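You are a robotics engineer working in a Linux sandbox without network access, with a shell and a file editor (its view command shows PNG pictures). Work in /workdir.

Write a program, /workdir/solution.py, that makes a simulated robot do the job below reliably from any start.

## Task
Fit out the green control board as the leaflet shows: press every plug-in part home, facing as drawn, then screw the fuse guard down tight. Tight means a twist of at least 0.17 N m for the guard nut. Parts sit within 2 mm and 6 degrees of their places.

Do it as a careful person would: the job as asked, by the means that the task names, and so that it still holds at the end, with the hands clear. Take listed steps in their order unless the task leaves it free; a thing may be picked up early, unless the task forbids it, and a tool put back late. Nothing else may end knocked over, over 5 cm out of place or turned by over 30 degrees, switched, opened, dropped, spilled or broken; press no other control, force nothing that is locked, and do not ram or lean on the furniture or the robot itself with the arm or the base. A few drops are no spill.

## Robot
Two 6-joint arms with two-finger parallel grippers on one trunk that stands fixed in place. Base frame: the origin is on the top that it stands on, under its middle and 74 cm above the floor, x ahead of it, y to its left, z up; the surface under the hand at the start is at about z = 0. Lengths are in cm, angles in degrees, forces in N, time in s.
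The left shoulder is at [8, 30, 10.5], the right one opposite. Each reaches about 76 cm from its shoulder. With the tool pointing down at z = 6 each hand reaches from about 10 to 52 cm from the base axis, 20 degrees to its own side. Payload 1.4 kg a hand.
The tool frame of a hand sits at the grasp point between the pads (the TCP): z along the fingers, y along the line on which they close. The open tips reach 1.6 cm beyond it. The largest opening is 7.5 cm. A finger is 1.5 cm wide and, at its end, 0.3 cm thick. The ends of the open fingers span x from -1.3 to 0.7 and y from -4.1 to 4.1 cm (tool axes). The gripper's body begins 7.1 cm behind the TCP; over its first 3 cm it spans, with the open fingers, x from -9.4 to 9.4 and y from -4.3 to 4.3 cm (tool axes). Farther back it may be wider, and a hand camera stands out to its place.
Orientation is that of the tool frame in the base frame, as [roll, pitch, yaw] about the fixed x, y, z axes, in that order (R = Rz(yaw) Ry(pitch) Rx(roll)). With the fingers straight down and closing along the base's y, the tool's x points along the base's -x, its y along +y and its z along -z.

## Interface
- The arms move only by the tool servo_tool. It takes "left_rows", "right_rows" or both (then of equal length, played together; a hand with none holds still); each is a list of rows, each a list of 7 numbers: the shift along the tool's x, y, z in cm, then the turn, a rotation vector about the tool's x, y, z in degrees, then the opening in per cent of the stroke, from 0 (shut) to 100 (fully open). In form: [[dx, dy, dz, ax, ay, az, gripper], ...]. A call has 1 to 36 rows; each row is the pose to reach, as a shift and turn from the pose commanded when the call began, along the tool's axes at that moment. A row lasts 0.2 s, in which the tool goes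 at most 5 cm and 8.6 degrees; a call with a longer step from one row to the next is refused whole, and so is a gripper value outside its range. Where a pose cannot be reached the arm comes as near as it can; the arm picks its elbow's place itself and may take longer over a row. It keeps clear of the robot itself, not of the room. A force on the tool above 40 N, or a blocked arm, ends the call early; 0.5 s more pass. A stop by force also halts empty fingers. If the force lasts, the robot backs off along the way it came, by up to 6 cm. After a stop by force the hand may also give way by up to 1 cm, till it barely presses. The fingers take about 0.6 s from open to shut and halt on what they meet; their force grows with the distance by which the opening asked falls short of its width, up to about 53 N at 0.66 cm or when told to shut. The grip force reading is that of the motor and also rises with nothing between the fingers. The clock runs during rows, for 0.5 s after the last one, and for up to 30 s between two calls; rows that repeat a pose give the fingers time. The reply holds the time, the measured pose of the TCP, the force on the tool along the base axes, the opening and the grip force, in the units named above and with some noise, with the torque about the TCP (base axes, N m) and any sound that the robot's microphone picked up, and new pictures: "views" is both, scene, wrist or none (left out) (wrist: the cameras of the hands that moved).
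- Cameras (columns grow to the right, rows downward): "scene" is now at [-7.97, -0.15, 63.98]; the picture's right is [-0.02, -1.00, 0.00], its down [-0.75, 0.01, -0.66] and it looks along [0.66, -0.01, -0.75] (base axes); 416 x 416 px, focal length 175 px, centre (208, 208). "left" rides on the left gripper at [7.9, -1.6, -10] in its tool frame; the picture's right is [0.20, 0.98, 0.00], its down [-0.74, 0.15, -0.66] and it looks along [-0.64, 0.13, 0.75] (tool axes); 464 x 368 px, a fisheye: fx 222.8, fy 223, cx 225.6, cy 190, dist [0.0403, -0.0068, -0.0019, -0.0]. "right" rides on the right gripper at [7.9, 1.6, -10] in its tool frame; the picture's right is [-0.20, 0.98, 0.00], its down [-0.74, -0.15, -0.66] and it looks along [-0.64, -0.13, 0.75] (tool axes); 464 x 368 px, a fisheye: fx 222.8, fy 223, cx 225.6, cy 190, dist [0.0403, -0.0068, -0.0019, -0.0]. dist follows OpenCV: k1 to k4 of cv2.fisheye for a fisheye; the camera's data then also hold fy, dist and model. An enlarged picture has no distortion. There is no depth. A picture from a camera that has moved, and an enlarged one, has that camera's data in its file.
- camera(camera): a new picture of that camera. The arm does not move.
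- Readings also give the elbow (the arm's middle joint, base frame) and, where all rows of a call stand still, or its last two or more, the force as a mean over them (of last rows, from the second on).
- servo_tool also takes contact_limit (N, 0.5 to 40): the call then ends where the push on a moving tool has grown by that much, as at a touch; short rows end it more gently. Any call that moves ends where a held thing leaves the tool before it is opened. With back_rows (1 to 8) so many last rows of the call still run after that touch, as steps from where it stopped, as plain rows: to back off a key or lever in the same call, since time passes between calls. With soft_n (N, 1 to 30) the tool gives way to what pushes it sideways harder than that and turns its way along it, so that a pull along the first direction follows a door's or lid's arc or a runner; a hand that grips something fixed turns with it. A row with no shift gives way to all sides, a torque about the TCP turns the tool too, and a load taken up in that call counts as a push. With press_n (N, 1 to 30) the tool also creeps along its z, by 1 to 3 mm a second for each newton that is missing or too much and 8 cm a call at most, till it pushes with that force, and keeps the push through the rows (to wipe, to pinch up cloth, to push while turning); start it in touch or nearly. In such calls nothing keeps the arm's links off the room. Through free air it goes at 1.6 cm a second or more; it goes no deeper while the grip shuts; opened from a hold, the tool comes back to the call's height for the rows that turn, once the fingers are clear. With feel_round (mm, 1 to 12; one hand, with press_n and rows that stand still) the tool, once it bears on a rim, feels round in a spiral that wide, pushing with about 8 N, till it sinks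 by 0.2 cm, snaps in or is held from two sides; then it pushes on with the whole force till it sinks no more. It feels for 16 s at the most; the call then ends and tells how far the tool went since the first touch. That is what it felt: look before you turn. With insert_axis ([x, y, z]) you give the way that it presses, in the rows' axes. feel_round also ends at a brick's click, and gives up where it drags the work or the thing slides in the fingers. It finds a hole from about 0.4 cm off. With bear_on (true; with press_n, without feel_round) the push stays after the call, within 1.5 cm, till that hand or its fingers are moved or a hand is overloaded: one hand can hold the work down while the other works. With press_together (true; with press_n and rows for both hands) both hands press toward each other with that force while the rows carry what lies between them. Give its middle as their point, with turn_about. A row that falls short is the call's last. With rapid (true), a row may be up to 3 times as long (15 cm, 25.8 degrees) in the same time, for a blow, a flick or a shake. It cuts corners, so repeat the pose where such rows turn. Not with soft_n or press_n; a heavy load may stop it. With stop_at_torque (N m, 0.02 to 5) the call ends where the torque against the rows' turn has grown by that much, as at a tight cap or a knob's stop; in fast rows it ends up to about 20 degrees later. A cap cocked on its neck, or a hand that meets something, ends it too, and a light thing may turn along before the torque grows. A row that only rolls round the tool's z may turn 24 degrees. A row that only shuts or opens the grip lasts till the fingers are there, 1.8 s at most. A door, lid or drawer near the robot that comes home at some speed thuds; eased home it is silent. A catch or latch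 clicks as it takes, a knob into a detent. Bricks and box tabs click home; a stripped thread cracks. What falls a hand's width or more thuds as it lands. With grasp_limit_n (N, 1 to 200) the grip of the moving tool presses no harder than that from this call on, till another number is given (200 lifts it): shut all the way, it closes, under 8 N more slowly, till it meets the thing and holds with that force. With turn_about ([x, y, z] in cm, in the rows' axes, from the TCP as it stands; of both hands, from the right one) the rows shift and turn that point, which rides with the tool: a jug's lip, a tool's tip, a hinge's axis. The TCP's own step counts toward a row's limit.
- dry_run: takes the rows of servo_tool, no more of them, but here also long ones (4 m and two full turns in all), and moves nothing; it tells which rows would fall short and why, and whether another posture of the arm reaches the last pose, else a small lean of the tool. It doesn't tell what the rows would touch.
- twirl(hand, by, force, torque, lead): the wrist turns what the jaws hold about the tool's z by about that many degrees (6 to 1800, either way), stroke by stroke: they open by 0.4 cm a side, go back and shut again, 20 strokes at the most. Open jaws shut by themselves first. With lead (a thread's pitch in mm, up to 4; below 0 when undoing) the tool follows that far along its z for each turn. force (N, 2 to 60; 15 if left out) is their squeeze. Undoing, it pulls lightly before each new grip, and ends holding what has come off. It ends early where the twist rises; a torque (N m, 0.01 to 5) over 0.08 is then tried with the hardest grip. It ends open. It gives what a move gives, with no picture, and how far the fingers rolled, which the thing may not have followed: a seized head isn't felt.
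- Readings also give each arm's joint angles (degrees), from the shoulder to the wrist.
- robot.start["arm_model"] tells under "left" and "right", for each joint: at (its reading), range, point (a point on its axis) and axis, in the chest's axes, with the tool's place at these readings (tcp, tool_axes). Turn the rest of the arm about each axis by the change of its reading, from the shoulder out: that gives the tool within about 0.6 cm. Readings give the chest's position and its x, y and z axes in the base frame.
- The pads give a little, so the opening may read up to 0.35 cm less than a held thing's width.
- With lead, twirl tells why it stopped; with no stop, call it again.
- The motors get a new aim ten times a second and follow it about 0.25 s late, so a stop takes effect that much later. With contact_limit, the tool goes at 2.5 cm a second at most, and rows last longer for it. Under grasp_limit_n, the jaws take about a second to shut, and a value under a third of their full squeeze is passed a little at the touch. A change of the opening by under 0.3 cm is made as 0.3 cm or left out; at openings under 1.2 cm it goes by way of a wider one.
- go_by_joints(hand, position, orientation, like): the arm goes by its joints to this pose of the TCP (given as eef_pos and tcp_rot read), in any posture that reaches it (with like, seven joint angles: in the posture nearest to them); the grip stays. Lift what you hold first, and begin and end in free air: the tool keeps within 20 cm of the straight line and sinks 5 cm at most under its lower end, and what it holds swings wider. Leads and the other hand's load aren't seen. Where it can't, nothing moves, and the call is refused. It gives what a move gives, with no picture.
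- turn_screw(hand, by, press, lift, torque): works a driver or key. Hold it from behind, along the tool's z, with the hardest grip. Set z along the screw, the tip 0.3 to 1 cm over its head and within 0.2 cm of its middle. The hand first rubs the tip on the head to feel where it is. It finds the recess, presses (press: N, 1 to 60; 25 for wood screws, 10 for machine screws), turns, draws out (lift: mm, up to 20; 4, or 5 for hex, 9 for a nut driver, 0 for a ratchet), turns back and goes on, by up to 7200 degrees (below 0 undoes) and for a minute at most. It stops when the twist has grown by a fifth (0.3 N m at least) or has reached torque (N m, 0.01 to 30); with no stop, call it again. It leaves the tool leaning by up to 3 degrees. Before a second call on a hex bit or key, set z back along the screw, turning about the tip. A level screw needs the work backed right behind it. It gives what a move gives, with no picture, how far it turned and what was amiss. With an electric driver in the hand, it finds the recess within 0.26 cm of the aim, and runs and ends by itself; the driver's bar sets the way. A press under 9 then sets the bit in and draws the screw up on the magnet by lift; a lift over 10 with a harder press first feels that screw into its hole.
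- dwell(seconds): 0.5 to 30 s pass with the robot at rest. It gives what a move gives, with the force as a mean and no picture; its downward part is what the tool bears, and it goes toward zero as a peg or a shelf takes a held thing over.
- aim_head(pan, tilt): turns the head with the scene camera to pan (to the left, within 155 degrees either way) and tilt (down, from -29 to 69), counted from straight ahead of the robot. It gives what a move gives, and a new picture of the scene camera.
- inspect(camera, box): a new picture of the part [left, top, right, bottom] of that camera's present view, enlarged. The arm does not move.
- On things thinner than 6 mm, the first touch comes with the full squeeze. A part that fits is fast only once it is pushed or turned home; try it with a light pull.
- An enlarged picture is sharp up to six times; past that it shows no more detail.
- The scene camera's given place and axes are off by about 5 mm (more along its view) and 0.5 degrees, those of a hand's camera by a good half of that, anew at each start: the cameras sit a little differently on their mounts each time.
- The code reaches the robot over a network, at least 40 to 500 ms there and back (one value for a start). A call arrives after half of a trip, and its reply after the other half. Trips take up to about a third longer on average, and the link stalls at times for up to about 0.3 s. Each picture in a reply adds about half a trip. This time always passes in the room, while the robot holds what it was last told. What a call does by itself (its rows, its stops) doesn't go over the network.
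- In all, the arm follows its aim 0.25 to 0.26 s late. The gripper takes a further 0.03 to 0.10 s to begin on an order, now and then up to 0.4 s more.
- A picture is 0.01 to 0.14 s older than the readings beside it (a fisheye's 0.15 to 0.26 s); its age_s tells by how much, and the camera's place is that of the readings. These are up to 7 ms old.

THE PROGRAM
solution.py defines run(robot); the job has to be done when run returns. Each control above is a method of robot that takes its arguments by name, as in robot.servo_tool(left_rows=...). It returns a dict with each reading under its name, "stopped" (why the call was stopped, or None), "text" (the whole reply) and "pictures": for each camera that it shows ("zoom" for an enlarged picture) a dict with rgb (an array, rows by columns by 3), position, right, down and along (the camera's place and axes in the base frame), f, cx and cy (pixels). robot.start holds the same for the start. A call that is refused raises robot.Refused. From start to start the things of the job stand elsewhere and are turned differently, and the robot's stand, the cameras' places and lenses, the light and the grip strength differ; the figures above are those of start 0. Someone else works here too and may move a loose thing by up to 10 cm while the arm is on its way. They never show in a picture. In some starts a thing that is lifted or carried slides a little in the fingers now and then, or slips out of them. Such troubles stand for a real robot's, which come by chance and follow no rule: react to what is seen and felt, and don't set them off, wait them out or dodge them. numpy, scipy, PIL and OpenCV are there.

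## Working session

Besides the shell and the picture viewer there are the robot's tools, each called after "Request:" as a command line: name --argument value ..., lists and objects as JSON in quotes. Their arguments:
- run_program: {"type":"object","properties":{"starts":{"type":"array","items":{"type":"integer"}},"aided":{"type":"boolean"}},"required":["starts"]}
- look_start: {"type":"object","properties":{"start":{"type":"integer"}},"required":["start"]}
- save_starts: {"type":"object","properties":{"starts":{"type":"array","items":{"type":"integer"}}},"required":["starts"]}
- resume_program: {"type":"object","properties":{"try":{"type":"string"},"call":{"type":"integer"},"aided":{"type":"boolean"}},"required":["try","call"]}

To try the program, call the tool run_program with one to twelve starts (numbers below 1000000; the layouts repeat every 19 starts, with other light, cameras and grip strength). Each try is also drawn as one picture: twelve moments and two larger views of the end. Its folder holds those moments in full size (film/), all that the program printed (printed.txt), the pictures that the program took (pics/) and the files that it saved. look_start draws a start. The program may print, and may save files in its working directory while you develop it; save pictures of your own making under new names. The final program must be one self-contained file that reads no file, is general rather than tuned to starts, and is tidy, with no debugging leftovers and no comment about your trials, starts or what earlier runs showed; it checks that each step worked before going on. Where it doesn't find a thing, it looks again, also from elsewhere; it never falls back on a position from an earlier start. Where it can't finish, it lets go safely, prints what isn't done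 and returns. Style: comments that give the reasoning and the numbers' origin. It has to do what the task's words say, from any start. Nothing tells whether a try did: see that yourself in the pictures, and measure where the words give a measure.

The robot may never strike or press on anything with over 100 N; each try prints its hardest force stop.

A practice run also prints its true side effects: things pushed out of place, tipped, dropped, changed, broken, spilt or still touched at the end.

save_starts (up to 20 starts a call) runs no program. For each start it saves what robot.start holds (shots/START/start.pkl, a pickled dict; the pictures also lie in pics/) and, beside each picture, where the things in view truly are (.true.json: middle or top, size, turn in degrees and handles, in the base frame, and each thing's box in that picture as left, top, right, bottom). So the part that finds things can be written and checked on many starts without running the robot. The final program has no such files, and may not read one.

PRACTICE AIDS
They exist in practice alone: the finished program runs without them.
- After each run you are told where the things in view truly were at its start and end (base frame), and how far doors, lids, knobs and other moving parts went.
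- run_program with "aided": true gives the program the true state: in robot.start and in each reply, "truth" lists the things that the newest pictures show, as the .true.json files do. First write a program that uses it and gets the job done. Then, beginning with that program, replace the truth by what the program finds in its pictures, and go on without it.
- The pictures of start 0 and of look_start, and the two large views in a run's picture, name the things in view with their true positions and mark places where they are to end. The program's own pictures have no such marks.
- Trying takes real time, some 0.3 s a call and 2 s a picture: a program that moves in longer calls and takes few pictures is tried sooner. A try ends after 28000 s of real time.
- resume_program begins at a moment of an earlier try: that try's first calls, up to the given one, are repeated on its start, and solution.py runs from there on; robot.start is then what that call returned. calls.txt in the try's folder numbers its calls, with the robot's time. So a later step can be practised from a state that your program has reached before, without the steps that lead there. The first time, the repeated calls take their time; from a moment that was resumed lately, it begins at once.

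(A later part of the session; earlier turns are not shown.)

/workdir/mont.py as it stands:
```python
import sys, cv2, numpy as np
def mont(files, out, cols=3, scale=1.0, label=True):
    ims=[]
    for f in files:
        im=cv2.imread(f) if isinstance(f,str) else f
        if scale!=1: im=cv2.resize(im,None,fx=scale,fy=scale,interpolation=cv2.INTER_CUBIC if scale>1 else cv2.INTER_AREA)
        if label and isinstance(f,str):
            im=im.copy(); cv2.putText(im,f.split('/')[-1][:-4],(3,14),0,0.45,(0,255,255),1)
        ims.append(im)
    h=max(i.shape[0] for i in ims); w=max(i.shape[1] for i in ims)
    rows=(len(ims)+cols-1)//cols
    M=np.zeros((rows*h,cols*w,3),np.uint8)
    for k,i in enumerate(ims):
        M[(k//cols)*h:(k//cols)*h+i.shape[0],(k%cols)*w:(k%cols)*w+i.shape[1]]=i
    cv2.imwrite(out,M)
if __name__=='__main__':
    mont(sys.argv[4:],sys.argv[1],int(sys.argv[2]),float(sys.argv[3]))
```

```bash
cd /workdir && cat src/j_calibration.py src/k_cell.py
```

```text
# ----------------------------------------------------------------------------------------------
# Calibration
# ----------------------------------------------------------------------------------------------

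class Calibration:
    """Each joint reads up to 4 degrees off, and each camera sits a few millimetres off its given place.

    Pictures of the board from many postures, and of the fingers, tell both, and where the board is.
    """

    # How far each unknown may be off. The board lies flat, so only its x, y and yaw are unknown.
    BOARD_SPREAD = [3, 3, 3]
    ARM_SPREAD = [0.6, 0.8, 0.9, 2, 2, 2.5,  # joint offsets
                  0.1, 0.1, 0.1, 0.15, 0.15, 0.3,  # gear play
                  0.3, 0.3, 0.3, 0.3, 0.3, 0.3,  # the camera's mount
                  0.12, 0.12, 0.12]  # the hand's place at the start
    # At the start the hand is where it is read, whatever the joints' offsets, but for this sag.
    SAG = np.array([0.08, 0, -0.33])

    def __init__(self, arms, board):
        self.sightings, self.board, self.first_guess = {arm: [] for arm in arms}, board, board.frame
        self.spread = np.array(self.BOARD_SPREAD + self.ARM_SPREAD * len(arms))
        self.values = np.zeros(len(self.spread))

    def add(self, arm, fit):
        """A fit, just made, of the board or of the hand's own fingers."""
        floor = np.diag([0.04] * 3 + [0.12] * 3) ** 2
        weights = np.linalg.inv(np.linalg.cholesky(4 * fit.covariance + floor))
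        seen = inverse(fit.views[0].camera) @ fit.frame
        self.sightings[arm].append((arm.read, arm.pull, fit.shape is self.board.shape, seen, fit.frame, fit.pivot, weights))

    def count(self, arm):
        return sum(of_board for _, _, of_board, *_ in self.sightings[arm])

    def unpack(self, values):
        arms = {}
        for arm, own in zip(self.sightings, values[3:].reshape(len(self.sightings), -1)):
            offsets, play, shifted, turned, place = np.split(own, [6, 12, 15, 18])
            read, true = tool_at(BASES[arm.name], np.array([arm.home, arm.home + offsets]))[:, :3, 3]
            arms[arm] = (BASES[arm.name] + read - true + self.SAG + place, offsets, PLAY + play,
                         arm.given_mount @ pose(spin(turned), shifted))
        return shift(*values[:2]) @ self.first_guess @ turn(values[2] * Z), arms

    def misses(self, values):
        board, arms = self.unpack(values)
        misses = [values / self.spread]
        for arm, (base, offsets, play, mount) in arms.items():
            if self.sightings[arm]:
                read, pull, of_board, seen, frame, pivot, weights = map(np.array, zip(*self.sightings[arm]))
                tool = tool_at(base, read + offsets - play * pull)
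                thing = np.where(of_board[:, None, None], board, tool)
                error = frame @ inverse(thing) @ tool @ mount @ seen @ inverse(frame)
                error = np.c_[carry(error, pivot[:, None])[:, 0] - pivot, spin_of(error)]
                misses.append((weights @ error[..., None]).ravel())
        return np.concatenate(misses)

    def solve(self):
        """Gauss-Newton steps, in which a sighting that is far off counts for less."""
        for _ in range(3):
            misses = self.misses(self.values)
            slopes = np.array([self.misses(self.values + 1e-3 * d) - misses for d in np.eye(len(self.values))]) / 1e-3
            weighted = slopes / np.hypot(1, misses / 2.5)
            self.values = self.values - np.linalg.solve(weighted @ slopes.T, weighted @ misses)
        self.board.frame, arms = self.unpack(self.values)
        for arm, errors in arms.items():
            arm.base, arm.offsets, arm.gear_play, arm.mount = errors
        trace("calibration", np.sqrt((self.misses(self.values)[len(self.values):] ** 2).mean()), self.values[:3], *[a.offsets for a in arms])


# ----------------------------------------------------------------------------------------------
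# The work place: both arms, and what is known of the things in it
# ----------------------------------------------------------------------------------------------

class Cell:
    def __init__(self, robot):
        self.link = Link(robot)
        self.arms = left, right = [Arm(self.link, name) for name in BASES]
        left.other, right.other = right, left
        self.board, self.things = None, []
        self.ground, self.clutter = Terrain(FOOTING), []
        self.head_error, self.barred = np.eye(4), []

    def holder(self, thing):
        return next((arm for arm in self.arms if arm.held is thing), None)

    def lying(self):
        return [thing for thing in self.things if not self.holder(thing)]

    def models(self, *without):
        return [thing.model for thing in self.lying() if thing not in without]

    def terrain(self, *without, clutter=True):
        return Terrain(self.models(*without) + self.clutter * clutter, self.ground)

    # ------------------------------------------------------------------ going about

    def travel(self, arm, joints, terrain=None):
        """Go to some joint angles. The other arm gets out of the way first, unless it holds something."""
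        terrain, other = terrain or self.terrain(), arm.other
        if not other.held and np.abs(other.joints - AWAY)[1:].max() > 6:
            self.go(other, AWAY, terrain)
        self.go(arm, joints, terrain)

    def go(self, arm, joints, terrain):
        way = arm.route(joints, terrain, arm.other.bulk()) if leeway(joints) > 0 else None
        if way is None:
            raise Trouble(f"the {arm.name} arm has no free way")
        trace("go", arm.name, len(way), joints)
        for step in way:
            if not arm.aim_known and arm.bulk().points[:, 2].min() > CEILING:
                arm.find_aim()
            arm.glide(step)
        # Friction alone doesn't keep a joint this far from its aim.
        if (np.abs(arm.aim - arm.read) > 2.5 * BAND + 0.5).any():
            trace("astray", arm.name, arm.aim - arm.read)
            arm.aim_known = False

    def park(self, pan=0):
        terrain = self.terrain()
        for arm in self.arms:
            joints = AWAY + [pan * np.sign(arm.base[1]), 0, 0, 0, 0, 0]
            if np.abs(arm.joints - joints).max() > 6:
                self.go(arm, joints, terrain)

    def look_from(self, arm, joints, costs, terrain, low=CEILING - 1):
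        """Go to the cheapest of these postures that has room."""
        order = np.argsort(costs)[:150]
        for few in np.split(order, range(10, len(order), 10)) if len(order) else []:
            bulk = arm.bulk(joints[few])
            roomy = few[(bulk.room(terrain) > 2) & (bulk.points[..., 2].min(1) > low)]
            if len(roomy):
                return self.travel(arm, joints[roomy[0]], terrain)
        raise Trouble(f"the {arm.name} hand has nowhere to look from")

    # ------------------------------------------------------------------ seeing from the head

    def overview(self):
        """The table as the head sees it, enlarged five times, from the arms' feet to the far edge."""
        side = self.link.robot.start["pictures"]["scene"]["rgb"].shape[0] // 5
        tiles = [self.link.enlarge("scene", (u, v, u + side, v + side))
                 for v in (128, 128 + side) for u in range(0, 5 * side, side)]
        trace_keep("tiles", tiles)
        return panorama(tiles, 5, self.head_error)

    def strangeness(self, view):
        balls = []
        for arm in self.arms:
            bulk = arm.bulk()
            balls += [*zip(bulk.balls, RADII + 0.3), *((point, 1.8) for point in bulk.points)]
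        strangeness = Strangeness(view, FOOTING + [thing.model for thing in self.lying()], balls)
        self.ground = Terrain(FOOTING, strangeness.keep_out)
        return strangeness

    def begin(self):
        """Raise the arms, find the board, and learn the arms' errors from it."""
        for arm in self.arms:
            arm.find_aim()
            arm.glide(arm.joints - [0, 20, 0, 0, 0, 0])
            arm.glide(AWAY)
        for pan in (0, 25, -25):
            self.link.call("aim_head", pan=pan, tilt=58)
            view = self.overview()
            fit = find_fixture(view, "board", FOOTING)
            trace_fit("board", fit)
            if fit.support > 0.5:
                break
        else:
            raise Trouble("the board is nowhere to be seen")
        self.board = Thing("board", laid_flat(view, fit.frame))
        self.things = [self.board]
        self.things += [Thing(name, laid_flat(view, find_fixture(view, name, FOOTING + self.models()).frame))
                        for name in ("rack", "tray")]
        self.strangeness(view)
        calibration = Calibration(self.arms, self.board)
        for arm in self.arms:
            self.calibrate(arm, calibration)

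    def calibrate(self, arm, calibration):
        board, terrain, been, greys = self.board, self.terrain(), [], []
        for opening in (7, 1.5, 3, 7, 2, 4, 7):
            joints, rays = lookouts(arm, board.middle, 29, 50)
            # Each posture should differ from the earlier ones in as many joints as may be.
            novelty = np.min([np.sqrt(np.abs(joints - j) @ np.diag([2, 1, 1, 1, 1.5, 0.5])).sum(1) for j in been]
                             or [30 * -rays[:, 2]], 0)
            arm.opening = opening
            # Till the errors are known, the hand may be 4 cm from where it is read.
            self.look_from(arm, joints, -novelty, terrain, CEILING + 4)
            been.append(arm.joints)
            view = arm.look(board.middle, 17)
            pixels = grid(40, view.size[0] / 40).reshape(-1, 2) + view.size / 2
            bare = view.cast(pixels, self.models() + [arm.fingers])[1] < 0
            bare &= self.ground.over(view.on_level(pixels), 0.1) > -0.1
            if bare.sum() > 100:
                greys.append(mat_colour(sample(view.rgb, pixels[bare]) * arm.grey))
                arm.grey = np.median(greys, 0)
                view = View(view.picture, view.camera, arm.grey)
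            yaw = np.degrees(np.arctan2(board.frame[1, 0], board.frame[0, 0]))
            guess = find_flat(view, board.shape, FLAT_SIGNS["board"], [arm.fingers], board.middle[:2], (6, 6),
                              yaw + np.arange(-9, 10, 3))
            fit = Fit([view], board.shape, guess, [arm.fingers], 1.5, (2, 2, 2, 5, 5, 5))
            fit = Fit([view], board.shape, fit.frame, [arm.fingers], 0.6, (2, 2, 2, 5, 5, 5))
            trace_fit("calibration", fit)
            if fit.support > 0.45:
                calibration.add(arm, fit)
            if opening < 5:
                fit = Fit([arm.look(carry(arm.tool, -Z), 4.5)], *arm.fingers, reach=0.6, spread=(0.4,) * 3 + (0.6,) * 3,
                          pivot=arm.tool[:3, 3])
                trace_fit("fingers", fit)
                if fit.support > 0.3:
                    calibration.add(arm, fit)
            calibration.solve()
        if calibration.count(arm) < 3:
            raise Trouble(f"the {arm.name} hand's camera doesn't find the board")

    def survey(self, wanted, pan=0):
        """Find the loose things anew, from the head. wanted: the parts that should be lying about."""
        self.park(pan)
        self.link.call("aim_head", pan=0, tilt=58)
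        view = self.overview()
        self.things = [self.board] + [t for t in self.things if t.name in PARTS and (not t.loose or self.holder(t))]
        # The board doesn't move, so where it seems to, the head's camera is off.
        fit = Fit([view], *self.board.model, self.models(self.board), 1.5, (0.6,) * 6, pivot=view.eye)
        trace_fit("head", fit)
        error = self.board.frame @ inverse(fit.frame)
        self.head_error, view.camera = error @ self.head_error, error @ view.camera
        for name in ("rack", "tray"):
            fit = find_fixture(view, name, FOOTING + self.models())
            trace(name, fit.support, fit.frame[:3, 3])
            if fit.support > 0.3:
                self.things.append(Thing(name, laid_flat(view, fit.frame)))
        if "guard" in wanted:
            fit = find_guard(view, self.models(), Terrain(self.models()))
            if fit and fit.support > 0.4:
                self.things.append(Thing("guard", fit.frame))
        strangeness = self.strangeness(view)
        self.things += strangeness.parts([name for name in wanted if name != "guard"], self.barred)
        self.clutter = [(LUMP, shift(x, y)) for x, y, _ in strangeness.clutter()]
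        trace_view("survey", view, self.models() + self.clutter)
        trace("survey", *[f"{t.name} {t.middle.round(1)}" for t in self.things])

    # ------------------------------------------------------------------ seeing from a hand

    def around(self, point, *without):
        return [thing.model for thing in self.lying()
                if thing not in without and norm(thing.middle - point) < thing.shape.reach + 12]

    def examine(self, thing, arm):
        """Look at a part from two sides and learn its pose, and that of whatever may be in the fingers' way."""
        terrain, views, guard = self.terrain(), [], thing.name == "guard"
        for _ in range(2):
            joints, rays = lookouts(arm, thing.middle, 25 if guard else 20, 50)
            costs = np.abs(joints - arm.joints).max(1) / 70 + 3 * (1 + rays[:, 2])
            if views:
                apart = np.degrees(np.arccos(rays @ unit(thing.middle - views[0].eye)))
                costs += np.abs(apart - 38) / 6
            self.look_from(arm, joints, costs, terrain)
            views.append(arm.look(thing.middle, thing.shape.reach + 3.5))
        near = [t for t in self.lying() if t is not thing and t is not self.board and t.name not in FIXTURES and t.loose
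                and norm(t.middle - thing.middle) < min(thing.shape.reach, 3) + t.shape.reach + 3]
        others = self.around(thing.middle, thing, *near)
        if guard:
            fit = Fit(views, *thing.model, others, 1.2, (1, 1, 0.5, 2, 2, 4), slack=0.1)
        else:
            fit = recognise(views, thing.shape, thing.middle, 1.6, others, [thing.frame], slack=0.12)
        trace_fit("examine " + thing.name, fit)
        if fit.support < 0.42 or fit.merit < 1:
            self.barred.append((thing.name, thing.middle))
            raise Trouble(f"there is no {thing.name} where the head saw one")
        for view, seen in zip(views, fit.frames):
            view.camera = fit.frame @ inverse(seen) @ view.camera
        thing.place(fit.frame)
        for fixture in self.things:
            if fixture.name in ("rack", "tray") and fixture.distance(thing.middle) < 4:
                fit = Fit(views, *fixture.model, self.around(thing.middle, fixture), 0.7, (0.4, 0.4, 0.2, 0.2, 0.2, 0.7),
                          pivot=thing.middle)
                trace_fit(fixture.name, fit)
                fixture.frame = shift(z=-fit.pivot[2] + carry(inverse(fit.frame), fit.pivot)[2]) @ fit.frame
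        for neighbour in near:
            if neighbour.name != "guard" and all(v.inside(v.project(neighbour.middle), 10) for v in views):
                fit = recognise(views, neighbour.shape, neighbour.middle, 1.0, self.around(thing.middle, neighbour),
                                [neighbour.frame], count=5)
                trace_fit("neighbour " + neighbour.name, fit)
                if fit.support > 0.4:
                    neighbour.frame = fit.frame
                    self.rest(neighbour)
        self.follow(thing, views, thing.frame, self.around(thing.middle, thing), (0.2,) * 3 + (4,) * 3)
        self.rest(thing)
        thing.sharp = True

    def rest(self, thing):
        """A part neither floats nor sinks in, which is surer than the height that the pictures give."""
        firm = Terrain([t.model for t in self.lying() if t is not thing and not t.loose])
        points = carry(thing.frame, skin(thing.shape))
        sunk, afloat = -firm.over(points, -0.3).min(), firm.over(points, 0.2).min()
        trace("rest", thing.name, sunk, afloat)
        thing.frame = shift(z=sunk if 0 < sunk < 0.7 else -afloat if 0 < afloat < 0.6 else 0) @ thing.frame

    def follow(self, thing, views, guess, others, spread, axes=None):
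        """Fit a part near a guess. Tells whether it was found there, facing as thought.

        Some parts differ only in a stripe or a pin when turned, so what each view says of that adds up.
        """
        fits = {a: Fit(views, thing.shape, guess @ turn(a * Z), others, 0.7, spread, axes) for a in thing.facings}
        for a, fit in fits.items():
            thing.facings[a] += fit.merit
        best = max(thing.facings, key=thing.facings.get)
        fit = fits[best]
        trace("facings", thing.name, *thing.facings.values())
        thing.facings = {(a - best) % 360: merit for a, merit in thing.facings.items()}
        thing.frame = fit.frame
        if fit.support < 0.6 and thing.name != "guard":
            again = recognise(views, thing.shape, thing.middle, 1.2, others, [fit.frame], depth=0.3)
            trace("again", fit.support, fit.merit, again.support, again.merit)
            if again.merit > fit.merit + 0.6 and again.support > fit.support:
                fit = again
                thing.place(fit.frame)
        trace_fit("follow " + thing.name, fit)
        if fit.support < 0.33:
            raise Trouble(f"the {thing.name} isn't where it should be")
        return norm(thing.middle - carry(guess, thing.shape.middle)) < 0.8 and thing.shape.differ(guess, thing.frame) < 14

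    def look_in_hand(self, arm):
        """Measure how a hand holds its part. The pads keep it centred and square between them."""
        thing, tool = arm.held, arm.tool
        if arm.width < arm.grasp.width - 0.55:
            arm.held = None
            raise Trouble(f"the {thing.name} has slipped out")
        views = [arm.look(carry(arm.load, point), half) for point, half in close_ups(thing)]
        others = self.around(tool[:3, 3]) + [a.fingers for a in self.arms]
        same = self.follow(thing, views, arm.load, others, (0.2, 0.1, 0.2, 3, 5, 3), tool[:3, :3])
        trace("in hand", (thing.middle - carry(arm.load, thing.shape.middle)) @ tool[:3, :3], spin_of(thing.frame @ inverse(arm.load)) @ tool[:3, :3])
        change = inverse(thing.frame) @ arm.load
        arm.grasp = replace(arm.grasp, frame=inverse(thing.frame) @ tool, centre=carry(change, arm.grasp.centre))
        return same


LUMP = Shape([box("print", (1, 1), (0, 3))])


def close_ups(thing):
    """Where to look at a part, and how widely. Of the guard it is the ends that count."""
    if thing.name == "guard":
        return [(np.array([x, 0, 0.4]), 3.5) for x, _ in STUDS]
    return [(thing.shape.middle, thing.shape.reach + 0.8)]


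def laid_flat(view, frame):
    """The pose that looks the same in a far view and lies on the table."""
    yaw = np.degrees(np.arctan2(frame[1, 0], frame[0, 0]))
    return pose(spin(yaw * Z), view.on_level(view.project(frame[:3, 3])))
```

```bash
cd /workdir && cat src/l_job.py dev/hooks.py dev/build.py tmp/x1.py; cat dev/col.py dev/f5.py dev/show.py
```

```text
# ----------------------------------------------------------------------------------------------
# The job
# ----------------------------------------------------------------------------------------------

class Job(Cell):
    def __init__(self, robot):
        super().__init__(robot)
        self.done = 0
        self.surveys = 0

    def lacking(self):
        """The parts that should be lying about."""
        names = [name for name, _ in STEPS]
        for thing in self.things:
            if thing.name in names and (not thing.loose or self.holder(thing)):
                names.remove(thing.name)
        return names

    # ------------------------------------------------------------------ taking hold

    def take(self, arm, thing, grasp):
        """Close a hand on a part that lies, or that the other hand offers. False: it lies otherwise than thought."""
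        giver = self.holder(thing)
        arm.opening = float(grasp.wide)
        near, far = shift(z=-grasp.dip - 0.9), shift(z=-grasp.dip - 3)
        self.travel(arm, arm.joints_for(thing.frame @ grasp.frame @ far))
        for look in range(2):
            others = self.around(thing.middle, thing) + [a.fingers for a in self.arms]
            views = [arm.look(carry(thing.frame, point), half + 0.5) for point, half in close_ups(thing)]
            before, expected = thing.middle, thing.frame
            same = self.follow(thing, views, thing.frame, others, (0.3, 0.3, 0.3, 2, 2, 2))
            trace("take", thing.middle - before, gap(thing.frame, expected)[1])
            if not same:
                if giver:
                    giver.grasp = replace(giver.grasp, frame=inverse(thing.frame) @ expected @ giver.grasp.frame)
                thing.sharp = False
                arm.slide(expected @ grasp.frame @ far)
                return False
            tool = thing.frame @ grasp.frame
            if look == 0 or norm(carry(inverse(arm.tool), tool[:3, 3])[:2]) > 0.08:
                arm.settle(tool @ near, tool, 0.07)
        arm.slide(tool, 0.5)
        trace("arrived", carry(inverse(tool), arm.tool[:3, 3]), gap(arm.tool, tool)[1], arm.force)
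        if gap(arm.tool, tool)[0] > 0.35:
            raise Trouble(f"the fingers don't get round the {thing.name}")
        reached = inverse(tool) @ arm.tool
        arm.grip(0)
        trace("shut", arm.width, grasp.width)
        if not -0.5 < arm.width - grasp.width < 0.3:
            arm.grip(grasp.wide)
            raise Trouble(f"the fingers missed the {thing.name}")
        arm.held, arm.grasp = thing, replace(grasp, frame=grasp.frame @ shift(reached[0, 3], 0, reached[2, 3]))
        if giver:
            self.let_go(giver)
        else:
            arm.slide(shift(z=3) @ arm.tool, 1.0)
            for other in self.things:
                other.sharp = False
        self.look_in_hand(arm)
        return True

    def let_go(self, arm):
        """Open a hand no more than needed, and draw it off along its fingers."""
        arm.held = None
        arm.grip(arm.grasp.wide)
        arm.slide(arm.tool @ shift(z=-arm.grasp.dip - 2), 0.9)

    def bring(self, thing, costs_at_end):
        """Get a part into a hand, with a grasp that will do for what comes then. Gives that arm and the pose's index."""
        for _ in range(7):
            holder, holds = self.holder(thing), grasps(thing.name)
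            if holder:
                holds = Grasp.joined([holds, replace(holder.grasp, cost=0.0)[None]])
            elif not thing.sharp:
                self.examine(thing, min(self.arms, key=lambda arm: norm(arm.base - thing.middle)))
            for clutter in (True, False):
                terrain = self.terrain(thing, clutter=clutter)
                starts = {arm: np.full(len(holds.cost), np.inf) if holder else pick_costs(arm, thing, holds, terrain)
                          for arm in self.arms}
                if holder:
                    starts[holder][-1] = 0
                ends = {arm: costs_at_end(arm, holds, terrain) for arm in self.arms}
                chain, joints = self.workable(thing, holds, chains(holds, starts, {a: ends[a][0] for a in ends}), terrain)
                trace("plan", thing.name, *[f"{h.name} {starts[h].min():.1f} {ends[h][0].min():.1f}" for h in ends])
                if chain:
                    break
            else:
                raise Trouble(f"no way is found to hold the {thing.name}")
            arm = chain[0][0]
            if not holder:
                self.take(arm, thing, holds[chain[0][1]])
            elif len(chain) == 1:
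                return arm, ends[arm][1][-1]
            else:
                self.travel(arm, joints, terrain)
                if self.look_in_hand(arm):
                    self.take(arm.other, thing, holds[chain[1][1]])
        raise Trouble(f"the {thing.name} doesn't come to lie well in a hand")

    def workable(self, thing, holds, options, terrain):
        """The first chain for which the arms have room, and where its first hand-over would be."""
        for cost, chain in options[:40]:
            arm, first = chain[0]
            if not self.holder(thing):
                joints = arm.joints_for(thing.frame @ holds.frame[first])
                if Bulk(arm.base, joints, holds.wide[first]).own_room(terrain) < 0.5:
                    continue
            meetings = [meeting(giver, holds[a], holds[b], terrain) for (giver, a), (_, b) in zip(chain, chain[1:])]
            if all(joints is not None for joints in meetings):
                trace("chain", cost, *[f"{h.name} w {holds.width[i]:.1f} dip {holds.dip[i]:.1f} z {holds.frame[i, :3, 2].round(1)}" for h, i in chain])
                return chain, (meetings or [None])[0]
        return None, None

    # ------------------------------------------------------------------ fitting a part

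    def see_board(self, arm, seat):
        """The board's pose as this hand's camera sees it round a seat, which takes out what is left of the arm's error."""
        place = carry(self.board.frame, seat[:3, 3])
        others = self.around(place, self.board) + [arm.fingers] + [(arm.held.shape, arm.load)] * bool(arm.held)
        fit = Fit([arm.look(place, 8)], *self.board.model, others, 0.45, (0.3, 0.3, 0.3, 0.4, 0.4, 0.4), pivot=place)
        trace_fit("seat", fit)
        trace("board off", fit.pivot - place, spin_of(fit.frame @ inverse(self.board.frame)))
        if fit.support < 0.3:
            raise Trouble("the board doesn't show round the seat")
        return fit.frame

    def put_in(self, arm, seat):
        thing = arm.held
        hover = shift(z=entry(thing.name) + 0.8) @ seat
        self.travel(arm, arm.joints_for(shift(z=1.2) @ self.board.frame @ hover @ arm.grasp.frame))
        for look in range(3):
            if not self.look_in_hand(arm):
                return False
            board = self.see_board(arm, seat)
            off = inverse(board @ hover) @ arm.load
            trace("hover", off[:3, 3], spin_of(off))
            if look and norm(off[:2, 3]) < 0.05 and norm(spin_of(off)) < 1:
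                break
            arm.settle(board @ hover @ arm.grasp.frame, board @ seat @ arm.grasp.frame, 0.04)
        free = arm.force
        arm.slide(board @ shift(z=entry(thing.name) - 0.3) @ seat @ arm.grasp.frame, 0.3)
        for _ in range(14):
            off = inverse(board @ seat) @ arm.load
            trace("push", off[:3, 3], spin_of(off), arm.force - free, arm.link.reply["text"][-150:] if "sound" in arm.link.reply["text"] or "click" in arm.link.reply["text"] else "")
            if (arm.force - free)[2] > (24 if thing.name not in ("standoff", "guard", "nut") else 5):
                break
            arm.lean(-0.6 * Z)
        trace_view("pushed", arm.look(thing.middle, 3), [(thing.shape, arm.load), (self.board.shape, board)])
        arm.relax()
        self.let_go(arm)
        board = self.see_board(arm, seat)
        fit = Fit([arm.look(carry(board @ seat, thing.shape.middle), thing.shape.reach + 1)], thing.shape, board @ seat,
                  self.around(thing.middle, thing) + [arm.fingers], 0.8, (0.03, 0.03, 0.5, 3, 3, 3))
        trace_fit("seated", fit)
        off = inverse(board @ seat) @ fit.frame
        trace("seated", off[:3, 3], spin_of(off))
        thing.frame, thing.loose = self.board.frame @ seat, False
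        return True

    def step(self, name, seat):
        held = [arm.held for arm in self.arms if arm.held and arm.held.name == name]
        lying = [thing for thing in self.things if thing.name == name and thing.loose]
        if not lying:
            raise Trouble(f"no {name} is in sight")
        thing = (held or sorted(lying, key=lambda t: self.board.distance(t.middle)))[0]
        seats = seat @ thing.shape.alike
        # A round part is fitted the way up that it is drawn, but turned as suits the hand.
        seats = seats[::2] if len(seats) > 2 else seats
        arm, index = self.bring(thing, lambda arm, holds, terrain: seat_costs(
            arm, name, self.board.frame @ seats, holds, terrain))
        return self.put_in(arm, seats[index])

    def recover(self):
        for arm in self.arms:
            if not arm.held and arm.bulk().points[:, 2].min() < CEILING:
                arm.slide(arm.tool @ shift(z=-3))
        if not any(arm.held for arm in self.arms):
            self.survey(self.lacking())

    def run(self):
        self.begin()
        self.survey(self.lacking())
        for name, seat in STEPS:
            for _ in range(4):
                trace("STEP", name, self.link.reply["clock"])
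                try:
                    if self.step(name, seat):
                        break
                except Trouble as trouble:
                    trace("TROUBLE", trouble)
                    self.recover()
            else:
                print("not done:", name)
                return
        self.park()


def run(robot):
    Job(robot).run()


# ---- development hooks (not in the final program) ----
import os as _os, pickle as _pickle, time as _time, threading as _threading, faulthandler as _fh, traceback as _tb
_S = dict(n=0, link=None, log=None, t0=_time.time())
def _fmt(x):
    if isinstance(x, (float, np.floating)): return '%.2f' % x
    if isinstance(x, np.ndarray): return np.array2string(x, precision=2, suppress_small=True, max_line_width=300)
    if isinstance(x, list): return str([(a, int(b)) for a, b in x])
    return str(x)
def trace(*a):
    if _S['log'] is None: _S['log'] = open('log.txt', 'a')
    c = _S['link'].reply['clock'] if _S['link'] else 0
    _S['log'].write('%4.0f c%d ' % (c, _S.get('calls', 0)) + ' '.join(map(_fmt, a)) + '\n'); _S['log'].flush()
def _slim(v):
    p = dict(v.picture); p['rgb'] = cv2.imencode('.png', p['rgb'], [cv2.IMWRITE_PNG_COMPRESSION, 1])[1]
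    return dict(p=p, camera=v.camera, grey=getattr(v, 'grey', None), mat=v.mat)
def _name(shape):
    return next((n for n, s in {**PARTS, **FIXTURES}.items() if s is shape), None) or ('lump' if shape is LUMP else ('fingers', 2 * (np.abs(shape.corners[:, 1]).min() - .03)) if len(shape.solids) == 12 else 'footing')
def trace_keep(tag, data):
    _S['n'] += 1; _os.makedirs('d', exist_ok=True); _pickle.dump(data, open('d/%04d_%s.pkl' % (_S['n'], tag.replace(' ', '_')), 'wb')); return _S['n']
def trace_fit(tag, fit):
    n = trace_keep(tag, dict(views=[_slim(v) for v in fit.views], name=_name(fit.shape), frame=fit.frame, frames=fit.frames, others=[(_name(s), f) for s, f in fit.others], support=fit.support))
    trace('  #%d' % n, tag, 'sup', fit.support, *(['merit', fit.merit] if 'merit' in vars(fit) else []))
def trace_view(tag, view, models):
    n = trace_keep(tag, dict(views=[_slim(view)], models=[(_name(s), f) for s, f in models])); trace('  #%d' % n, tag)
_vi = View.__init__
def _view(self, picture, camera, grey, mat='mat'):
    _vi(self, picture, camera, grey, mat); self.grey = grey if np.ndim(grey) == 1 else np.median(grey.reshape(-1, 3)[::97], 0)
View.__init__ = _view
_call = Link.call
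def _logged(self, name, **k):
    _S['link'] = self; _S['calls'] = _S.get('calls', 0) + 1
    r = _call(self, name, **k)
    if r.get('stopped'): trace('STOPPED', r['stopped'], r['text'][-300:])
    for key in r:
        if key not in _KNOWN and not key.endswith(_ENDS) and 'joints allow' not in key and 'times; it' not in key: trace('KEY', key, str(r[key])[:200])
    return r
_KNOWN = ('stopped', 'text', 'clock', 'chest position', 'chest axes', 'head pan, tilt', 'pictures', 'truth')
_ENDS = ('_eef_pos', '_tcp_rot', '_wrist_force', '_moment', '_gripper_width', '_finger_force', '_joint angles', '_elbow', '_mean force')
Link.call = _logged
def _watchdog(seconds):
    def bite():
        _time.sleep(seconds); _fh.dump_traceback(file=open('watchdog.txt', 'w')); _os._exit(3)
    _threading.Thread(target=bite, daemon=True).start()
_run = run
def run(robot):
    _watchdog(WATCHDOG)
    try: _run(robot)
    except Exception:
        trace(_tb.format_exc()); print(_tb.format_exc()[-500:])
    trace('END real', _time.time() - _S['t0'], 'cpu', _time.process_time())
_look=Arm.look
def _lk(self,point,half):
    v=_look(self,point,half); v.picture=dict(v.picture,hand=self.name,aim=self.aim.copy(),read=self.read,given=self.given_mount,width=self.width,force=self.force,tool=self.tool); return v
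Arm.look=_lk
"""python build.py [final | watchdog_seconds [extra.py]]"""
import glob,sys,re
src=''.join(open(f).read() for f in sorted(glob.glob('/workdir/src/*.py')))
if sys.argv[1]=='final':
    src=''.join(l for l in src.splitlines(True) if not re.match(r'\s*trace(_\w+)?\(',l))
else:
    src="import os\nos.environ['OMP_NUM_THREADS']=os.environ['OPENBLAS_NUM_THREADS']='1'\n"+src
    for f in sys.argv[2:]: src+='\n'+open(f).read()
    src+='\nWATCHDOG=%s\n'%sys.argv[1]+open('/workdir/dev/hooks.py').read()
open('/workdir/solution.py','w').write(src); compile(src,'solution.py','exec'); print(len(src.splitlines()),'lines')
STEPS_ALL=STEPS
_step=Job.step
def _s(self,name,seat):
    if name=='orange fuse': raise SystemError('enough')
    return _step(self,name,seat)
Job.step=_s
from show import *
import collections
def stats(items):
    S=collections.defaultdict(list)
    for v,sh,fr,oth in items:
        px=np.stack(np.meshgrid(np.arange(4,460,6),np.arange(4,460,6)),-1).reshape(-1,2).astype(float); n=int(len(px)**.5)
        d,w,f,st=v.cast(px,[(sh,fr),*oth]); key=np.where(w==0,f,-1).reshape(n,n).astype(np.float32)
        core=((cv2.dilate(key,np.ones((3,3)))==cv2.erode(key,np.ones((3,3))))&(key>=0)).ravel()
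        if not core.any(): continue
        h,s,b=tint(sample(v.rgb,px[core]))
        for ff in np.unique(f[core]):
            m=f[core]==ff
            if m.sum()>=6: S[list(STUFFS)[sh.stuff[ff]]]+=[[np.percentile((x[m]+30)%360-30 if x is h else x[m],p) for x in(h,s,b)] for p in(20,50,80)]
    for k,a in S.items():
        a=np.array(a); print('%-7s'%k,len(a)//3,*[np.percentile(a[:,i],[1,5,50,95,99]).round(2 if i else 0) for i in range(3)],STUFFS[k])
if __name__=='__main__':
    I=[]
    for r in sys.argv[1:]:
      for D in glob.glob(f'/workdir/runs/{r}_*'):
        for f in sorted(glob.glob(D+'/d/*')):
            if any(t in f for t in('follow','seat','calibr')):
                d=load(f)
                if d['support']>.28: I+=[(v,d['shape'],fr,d['others']) for v,fr in zip(d['views'],d['frames'])]
    stats(I)
from show import *
rng=np.random.default_rng(0)
D=[load(f) for k in(0,2,5,12) for f in sorted(glob.glob(rundir(f'014_start{k}')+'/d/*part*'))]
A={(o['k'],o['n']):0 for o in []}
C=pickle.load(open('../tmp/c4_0.pkl','rb'))+pickle.load(open('../tmp/c4_5.pkl','rb')); C=[o for o in C if o['tag'][0]=='p']; V=[(v,d) for d in D for v in d['views']]
cases=[(v,d,o['frame']) for (v,d),o in zip(V,C) if o['support']>.6][::2]
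for off,reach in((.3,.4),(.3,.7),(.55,.7)):
  for vote in(0,1):
    VOTE[0]=vote; rng=np.random.default_rng(0); ok=[]; t=time.time()
    for v,d,fr in cases:
        m=carry(fr,d['shape'].middle); g=shift(*off*unit(np.cross(rng.normal(size=3),m-v.eye)))@turned_about(fr,spin(rng.normal(size=3)*1.5),m)
        F=Fit([v],d['shape'],g,d['others'],reach,(.3,.3,.3,2,2,2)); R=Fit([v],d['shape'],fr,d['others'],.1,(.3,.3,.3,2,2,2)); ok.append(norm(carry(F.frame,d['shape'].middle)-carry(R.frame,d['shape'].middle)))
    ok=np.array(ok); print(off,reach,vote,len(ok),(ok<.2).mean().round(2),(ok<.4).mean().round(2),'%.1f s'%(time.time()-t))
"""python show.py RUN_DIR ids|pattern...  -> tmp/a.png"""
from eng import *
def shape_of(n): return fingers(round(n[1],2)) if isinstance(n,tuple) else LUMP if n=='lump' else {**PARTS,**FIXTURES}.get(n)
def load(f):
    d=pickle.load(open(f,'rb')); V=[]
    for v in d['views']:
        p=dict(v['p']); p['rgb']=cv2.imdecode(p['rgb'],1); V.append(View(p,v['camera'],v['grey'],list(STUFFS)[v['mat']]))
    d['views']=V
    for k in('others','models'):
        if k in d: d[k]=[(shape_of(n),fr) for n,fr in d[k] if shape_of(n)]
    if 'name' in d: d['shape']=shape_of(d['name'])
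    return d
def pics(f,raw=False):
    d=load(f); out=[]
    for i,v in enumerate(d['views']):
        if raw: im=draw(v,None,None)
        elif 'shape' in d: im=draw(v,d['shape'],d['frames'][i],d['others'])
        else:
            im=draw(v,None,None)
            for s,fr in d['models']:
                o=Outline(v,s,fr,[m for m in d['models'] if m[1] is not fr] if len(d['models'])<5 else (),4)
                for u in v.project(carry(fr,o.points)): cv2.circle(im,tuple(u.astype(int)),1,(255,0,255) if s is LUMP else (0,255,0),-1)
        cv2.putText(im,os.path.basename(f)[1:-4][:26],(3,18),0,.65,(255,255,0),2); out.append(im)
    return out
def rundir(r): return sorted(glob.glob(f'/workdir/runs/*{r}'))[-1]
if __name__=='__main__':
    A=sys.argv[2:]; raw='raw' in A; sc=[float(a[1:]) for a in A if a[0]=='x']; A=[a for a in A if a!='raw' and a[0]!='x']; F=[]
    for a in A:
        D=rundir(sys.argv[1])
        if '-' in a: F+=[f for i in range(int(a.split('-')[0]),int(a.split('-')[1])+1) for f in glob.glob(f'{D}/d/{i:04d}_*')]
        else: F+=sorted(glob.glob(f'{D}/d/{int(a):04d}_*' if a.isdigit() else f'{D}/d/*_{a}*'))
    ims=[im for f in F if 'tiles' not in f for im in pics(f,raw)]
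    s=sc[0] if sc else .8 if ims[0].shape[1]>1000 else .6 if len(ims)>6 else 1
    mont(ims,'/workdir/tmp/a.png',max(1,min(len(ims),int(1750/s/ims[0].shape[1]))),s)
```

```bash
cd /workdir/dev && cat eng.py ed.py && python col.py 014 015 013; ls ../runs | tail -14
```

```text
import glob,os,sys,pickle,json,time
os.environ['OMP_NUM_THREADS']='1'; os.environ['OPENBLAS_NUM_THREADS']='1'
TRACE=[None]
def trace(*a):
    if TRACE[0]: TRACE[0](' '.join(('%.2f'%x if isinstance(x,(float,np.floating)) else np.array2string(x,precision=2,suppress_small=True,max_line_width=200) if isinstance(x,np.ndarray) else str(x)) for x in a))
for _f in sorted(glob.glob('/workdir/src/*.py')): exec(compile(open(_f).read(),_f,'exec'),globals())
sys.path.insert(0,'/workdir')
from mont import mont
np.set_printoptions(precision=3,suppress=True,linewidth=170)
def campose(p):
    u,_,v=np.linalg.svd(np.array([p['right'],p['down'],p['along']],float).T); return pose(u@v,p['position'])
def toolpose(r,h): return pose(Rotation.from_euler('xyz',r[h+'_tcp_rot'],degrees=True).as_matrix(),r[h+'_eef_pos'])
def draw(view,shape,frame,others=(),fit=None,s=1,gamma=0.75):
    im=np.clip(view.rgb*0.5,0,1)**gamma*255; im=cv2.resize(im[:,:,::-1].astype('uint8'),None,fx=s,fy=s,interpolation=cv2.INTER_CUBIC)
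    if shape is None: return im
    o=Outline(view,shape,frame,others,5)
    if len(o.points):
        o.seek(frame,3); m=o.misses(frame)
        for u,t,e in zip(view.project(carry(frame,o.points)),o.trust,m):
            c=(0,255,0) if t>.3 and abs(e)<1.2 else (0,255,255) if t>.3 else (0,0,255)
            cv2.circle(im,tuple((((u+.5)*s-.5)*16).astype(int)),14,c,-1,cv2.LINE_AA,4)
    return im
def devgrey(rgb):
    a=rgb.reshape(-1,3).astype(float); v=a.mean(1); s=(a.max(1)-a.min(1))/(a.max(1)+1)
    m=(v>75)&(v<190)&(s<0.22)
    return np.median(a[m],0)
def watchdog(seconds):
    import threading,faulthandler
    def bite():
        time.sleep(seconds); faulthandler.dump_traceback(file=open('watchdog.txt','w')); os._exit(3)
    threading.Thread(target=bite,daemon=True).start()
def trace_fit(*a): pass
trace_view=trace_keep=trace_fit
def sub(f,*pairs):
    s=open('/workdir/src/'+f).read()
    for a,b in pairs:
        assert a in s,(f,a); s=s.replace(a,b)
    open('/workdir/src/'+f,'w').write(s)
def between(f,a,b,new):
    """replace from the start of marker a up to (not including) marker b"""
    s=open('/workdir/src/'+f).read(); i=s.index(a); j=s.index(b,i+1) if b else len(s); open('/workdir/src/'+f,'w').write(s[:i]+new+s[j:])
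steel   201 [-10.  12.  31.  52. 242.] [0.02 0.03 0.15 0.47 0.76] [0.33 0.45 1.1  1.49 1.76] (0, None, 0.0, 0.26, 0.35, 2.2)
pcb     140 [126. 132. 139. 143. 144.] [0.37 0.45 0.62 0.75 0.78] [0.42 0.51 0.72 0.87 0.97] (142, 6, 0.32, 0.87, 0.24, 1.15)
black   439 [-21. -13.  14.  35. 312.] [0.03 0.03 0.07 0.16 0.25] [0.11 0.2  0.35 0.53 0.59] (0, None, 0.0, 0.3, 0.05, 0.48)
yellow  151 [37. 41. 48. 53. 54.] [0.7  0.77 0.88 0.92 0.92] [0.29 0.51 1.36 1.69 1.82] (50.5, 4.5, 0.72, 0.96, 0.5, 2.0)
012_start15
012_start16
012_start17
012_start18
013_start0
013_start8
014_start0
014_start12
014_start2
014_start5
015_start0
015_start12
015_start2
015_start8
```

```bash
cd /workdir && W=170 ./L 015_start8 | sed -n '30,140p'
```

```text
  53 c44 calibration 0.76 [-0.11  1.02 -0.11] [ 0.34  0.27 -0.43  1.8  -0.77  1.99] [-0.08  0.18 -0.25 -1.21 -0.25  1.17]
  53 c44 go right 2 [ 96.56 -45.4  126.84  79.36 -40.26 -89.17]
  61 c48   #15 calibration sup 0.82
  61 c49   #16 fingers sup 0.78
  61 c49 calibration 0.74 [0.01 1.02 0.16] [ 0.53  0.27 -0.43  1.82 -0.77  1.9 ] [-0.44  0.06  0.08 -0.9  -0.26  0.05]
  61 c49 go right 1 [ 77.4   -0.53  83.32  95.29 -29.55  14.63]
  64 c51   #17 calibration sup 0.70
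  64 c52   #18 fingers sup 0.85
  64 c52 calibration 0.75 [-0.02  1.02  0.12] [ 0.49  0.28 -0.43  1.81 -0.77  1.91] [-0.51  0.32 -0.3  -0.68 -0.24  0.08]
  64 c52 go right 1 [ 52.48 -37.34 109.91  75.57  -9.74  44.21]
  67 c54   #19 calibration sup 0.74
  67 c54 calibration 0.78 [-0.04  1.06  0.14] [ 0.47  0.27 -0.44  1.83 -0.77  1.86] [-0.65  0.4  -0.52 -0.5  -0.15 -0.12]
  67 c54 go right 1 [ -8.98 -44.63 126.92  78.82  41.69  81.95]
  70 c56   #20 calibration sup 0.81
  70 c57   #21 fingers sup 0.80
  70 c57 calibration 0.76 [-0.06  1.08  0.14] [ 0.44  0.26 -0.44  1.83 -0.77  1.84] [-0.73  0.49 -0.65 -0.45 -0.09 -0.23]
  70 c57 go right 2 [  37.24  -52.54  121.74   73.95   11.04 -101.78]
  77 c60   #22 calibration sup 0.73
  77 c61   #23 fingers sup 0.82
  77 c61 calibration 0.79 [0.01 1.11 0.3 ] [ 0.55  0.25 -0.44  1.86 -0.77  1.78] [-0.89  0.39 -0.1  -0.89 -0.01 -0.45]
  77 c61 go right 1 [  65.24  -19.44   96.37   89.28  -14.17 -104.61]
  79 c63   #24 calibration sup 0.71
  79 c63 calibration 0.81 [0.04 1.05 0.29] [ 0.58  0.26 -0.44  1.84 -0.77  1.83] [-0.75  0.36 -0.04 -0.77 -0.05 -0.29]
  79 c63 go right 1 [  0. -40.  85.  10.   0.   0.]
  85 c76   #26 head sup 0.84
  85 c76 rack 0.80 [31.48 17.94 -0.71]
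  85 c76 tray 0.67 [ 28.59 -35.62  -0.45]
  85 c76   #27 survey
  85 c76 survey board [27.  -8.5  3. ] rack [31.  17.7  1. ] tray [ 28.3 -35.4   1.1] guard [ 32.1 -35.6   2. ] blue fuse [27.9  6.5  0.8] radio [37.8 14.2  1.9] processo
  85 c76 STEP yellow fuse 85.40
  85 c76 go left 1 [  3.28  21.17  76.23  78.08 -17.31 -62.91]
 101 c78 go left 2 [-22.39  23.78  66.77  89.49  23.   -92.87]
 104 c81   #28 examine yellow fuse sup 0.80 merit 6.02
 104 c81   #29 rack sup 0.65
 104 c81 facings yellow fuse 6.35
 104 c81   #30 follow yellow fuse sup 0.79 merit 6.35
 104 c81 rest yellow fuse 0.32 -0.32
 104 c81 chain 6.55 left w 2.1 dip 1.2 z [0.9 0.5 0. ] right w 2.9 dip 1.8 z [ 0.  0. -1.]
 104 c81 plan yellow fuse left 2.0 0.7 right inf 0.5
 104 c81 go left 1 [-21.44   8.13  98.07  49.92  17.16 -34.5 ]
 107 c83 facings yellow fuse 8.05
 107 c83   #31 follow yellow fuse sup 0.69 merit 1.70
 107 c83 take [ 0.26  0.15 -0.39] 1.05
 110 c84 settle left [-0.01 -0.14 -0.  ] 0.13
 112 c85 settle left [-0.13  0.04 -0.11] 0.57
 114 c86 settle left [-0.05 -0.02  0.03] 0.19
 114 c87 facings yellow fuse 8.15
 114 c87   #32 follow yellow fuse sup 0.68 merit 0.11
 114 c87 take [ 0.03 -0.   -0.08] 0.11
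 116 c88 arrived [-0.1  -0.03 -0.05] 0.34 [-0.2 -0.3  1.3]
 117 c89 shut 1.97 2.11
 119 c91 facings yellow fuse 6.59
 119 c91 again 0.45 -1.56 0.33 -0.78
 119 c91   #33 follow yellow fuse sup 0.45 merit -1.56
 119 c91 in hand [-0.07  0.02  0.04] [-0.78  0.1   1.38]
 119 c91 chain 4.56 left w 2.1 dip 1.2 z [0.9 0.5 0. ] right w 2.9 dip 1.8 z [ 0.  0. -1.]
 119 c91 plan yellow fuse left 0.0 0.7 right inf 0.5
 119 c91 go left 2 [-75.89  -8.49 108.52  33.23  52.26 -71.8 ]
 123 c94 facings yellow fuse 5.63
 123 c94   #34 follow yellow fuse sup 0.67 merit -0.96
 123 c94 in hand [ 0.05  0.01 -0.02] [ 0.22 -1.35 -1.3 ]
 123 c94 go right 1 [ 10.31  -9.14 111.81  62.14  57.97  76.82]
 128 c97 facings yellow fuse 4.96
 128 c97 again 0.59 -0.67 0.41 -0.07
 128 c97   #35 follow yellow fuse sup 0.59 merit -0.67
 128 c97 take [-0.17 -0.21  0.33] 1.52
 130 c98 settle right [-0.01  0.14 -0.15] 0.98
 132 c99 settle right [-0.05 -0.04  0.06] 0.62
 132 c100 facings yellow fuse 4.32
 132 c100   #36 follow yellow fuse sup 0.67 merit -0.64
 132 c100 take [-0.08  0.07 -0.16] 0.51
 135 c101 settle right [ 0.04  0.1  -0.05] 0.89
 137 c102 settle right [ 0.   -0.04 -0.02] 0.26
 139 c103 arrived [-0.23 -0.07  0.15] 0.79 [ 0.5 -0.8  1.4]
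 140 c104 shut 2.83 2.90
 144 c107 facings yellow fuse 6.45
 144 c107 again 0.55 2.13 0.38 2.21
 144 c107   #37 follow yellow fuse sup 0.55 merit 2.13
 144 c107 in hand [-0.02  0.06 -0.  ] [ 0.02 -1.91 -0.52]
 144 c107 chain 1.12 right w 2.9 dip 1.8 z [-0.  0. -1.]
 144 c107 plan yellow fuse left inf 0.7 right 0.0 0.5
 144 c107 go left 1 [  0. -40.  85.  10.   0.   0.]
 147 c108 go right 2 [ 49.85  32.26  61.92  87.31  -1.2  -39.37]
 151 c111 facings yellow fuse 5.51
 151 c111 again 0.29 -0.95 0.25 1.11
 151 c111   #38 follow yellow fuse sup 0.29 merit -0.95
 151 c111 TROUBLE the yellow fuse isn't where it should be
 151 c111 STEP yellow fuse 151.10
 151 c111 chain 1.12 right w 2.9 dip 1.8 z [-0.  0. -1.]
 151 c111 plan yellow fuse left inf 0.7 right 0.0 0.5
 151 c111 go right 1 [ 49.85  32.26  61.92  87.31  -1.2  -39.37]
 153 c113 facings yellow fuse 4.49
 153 c113 again 0.29 -1.02 0.25 1.09
 153 c113   #39 follow yellow fuse sup 0.29 merit -1.02
 153 c113 TROUBLE the yellow fuse isn't where it should be
 153 c113 STEP yellow fuse 153.20
 153 c113 chain 1.12 right w 2.9 dip 1.8 z [-0.  0. -1.]
 153 c113 plan yellow fuse left inf 0.7 right 0.0 0.5
 153 c113 go right 1 [ 49.85  32.26  61.92  87.31  -1.2  -39.37]
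 155 c115 facings yellow fuse 3.85
 155 c115 again 0.29 -0.64 0.26 1.21
 155 c115   #40 follow yellow fuse sup 0.29 merit -0.64
 155 c115 TROUBLE the yellow fuse isn't where it should be
 155 c115 STEP yellow fuse 155.20
 155 c115 chain 1.12 right w 2.9 dip 1.8 z [-0.  0. -1.]
 155 c115 plan yellow fuse left inf 0.7 right 0.0 0.5
 155 c115 go right 1 [ 49.85  32.26  61.92  87.31  -1.2  -39.37]
 157 c117 facings yellow fuse 3.23
 157 c117 again 0.28 -0.61 0.28 1.28
 157 c117   #41 follow yellow fuse sup 0.28 merit -0.61
 157 c117 TROUBLE the yellow fuse isn't where it should be
```

```bash
cd /workdir/dev && python show.py 015_start8 31-38 x0.9
```

```text
(no output)
```

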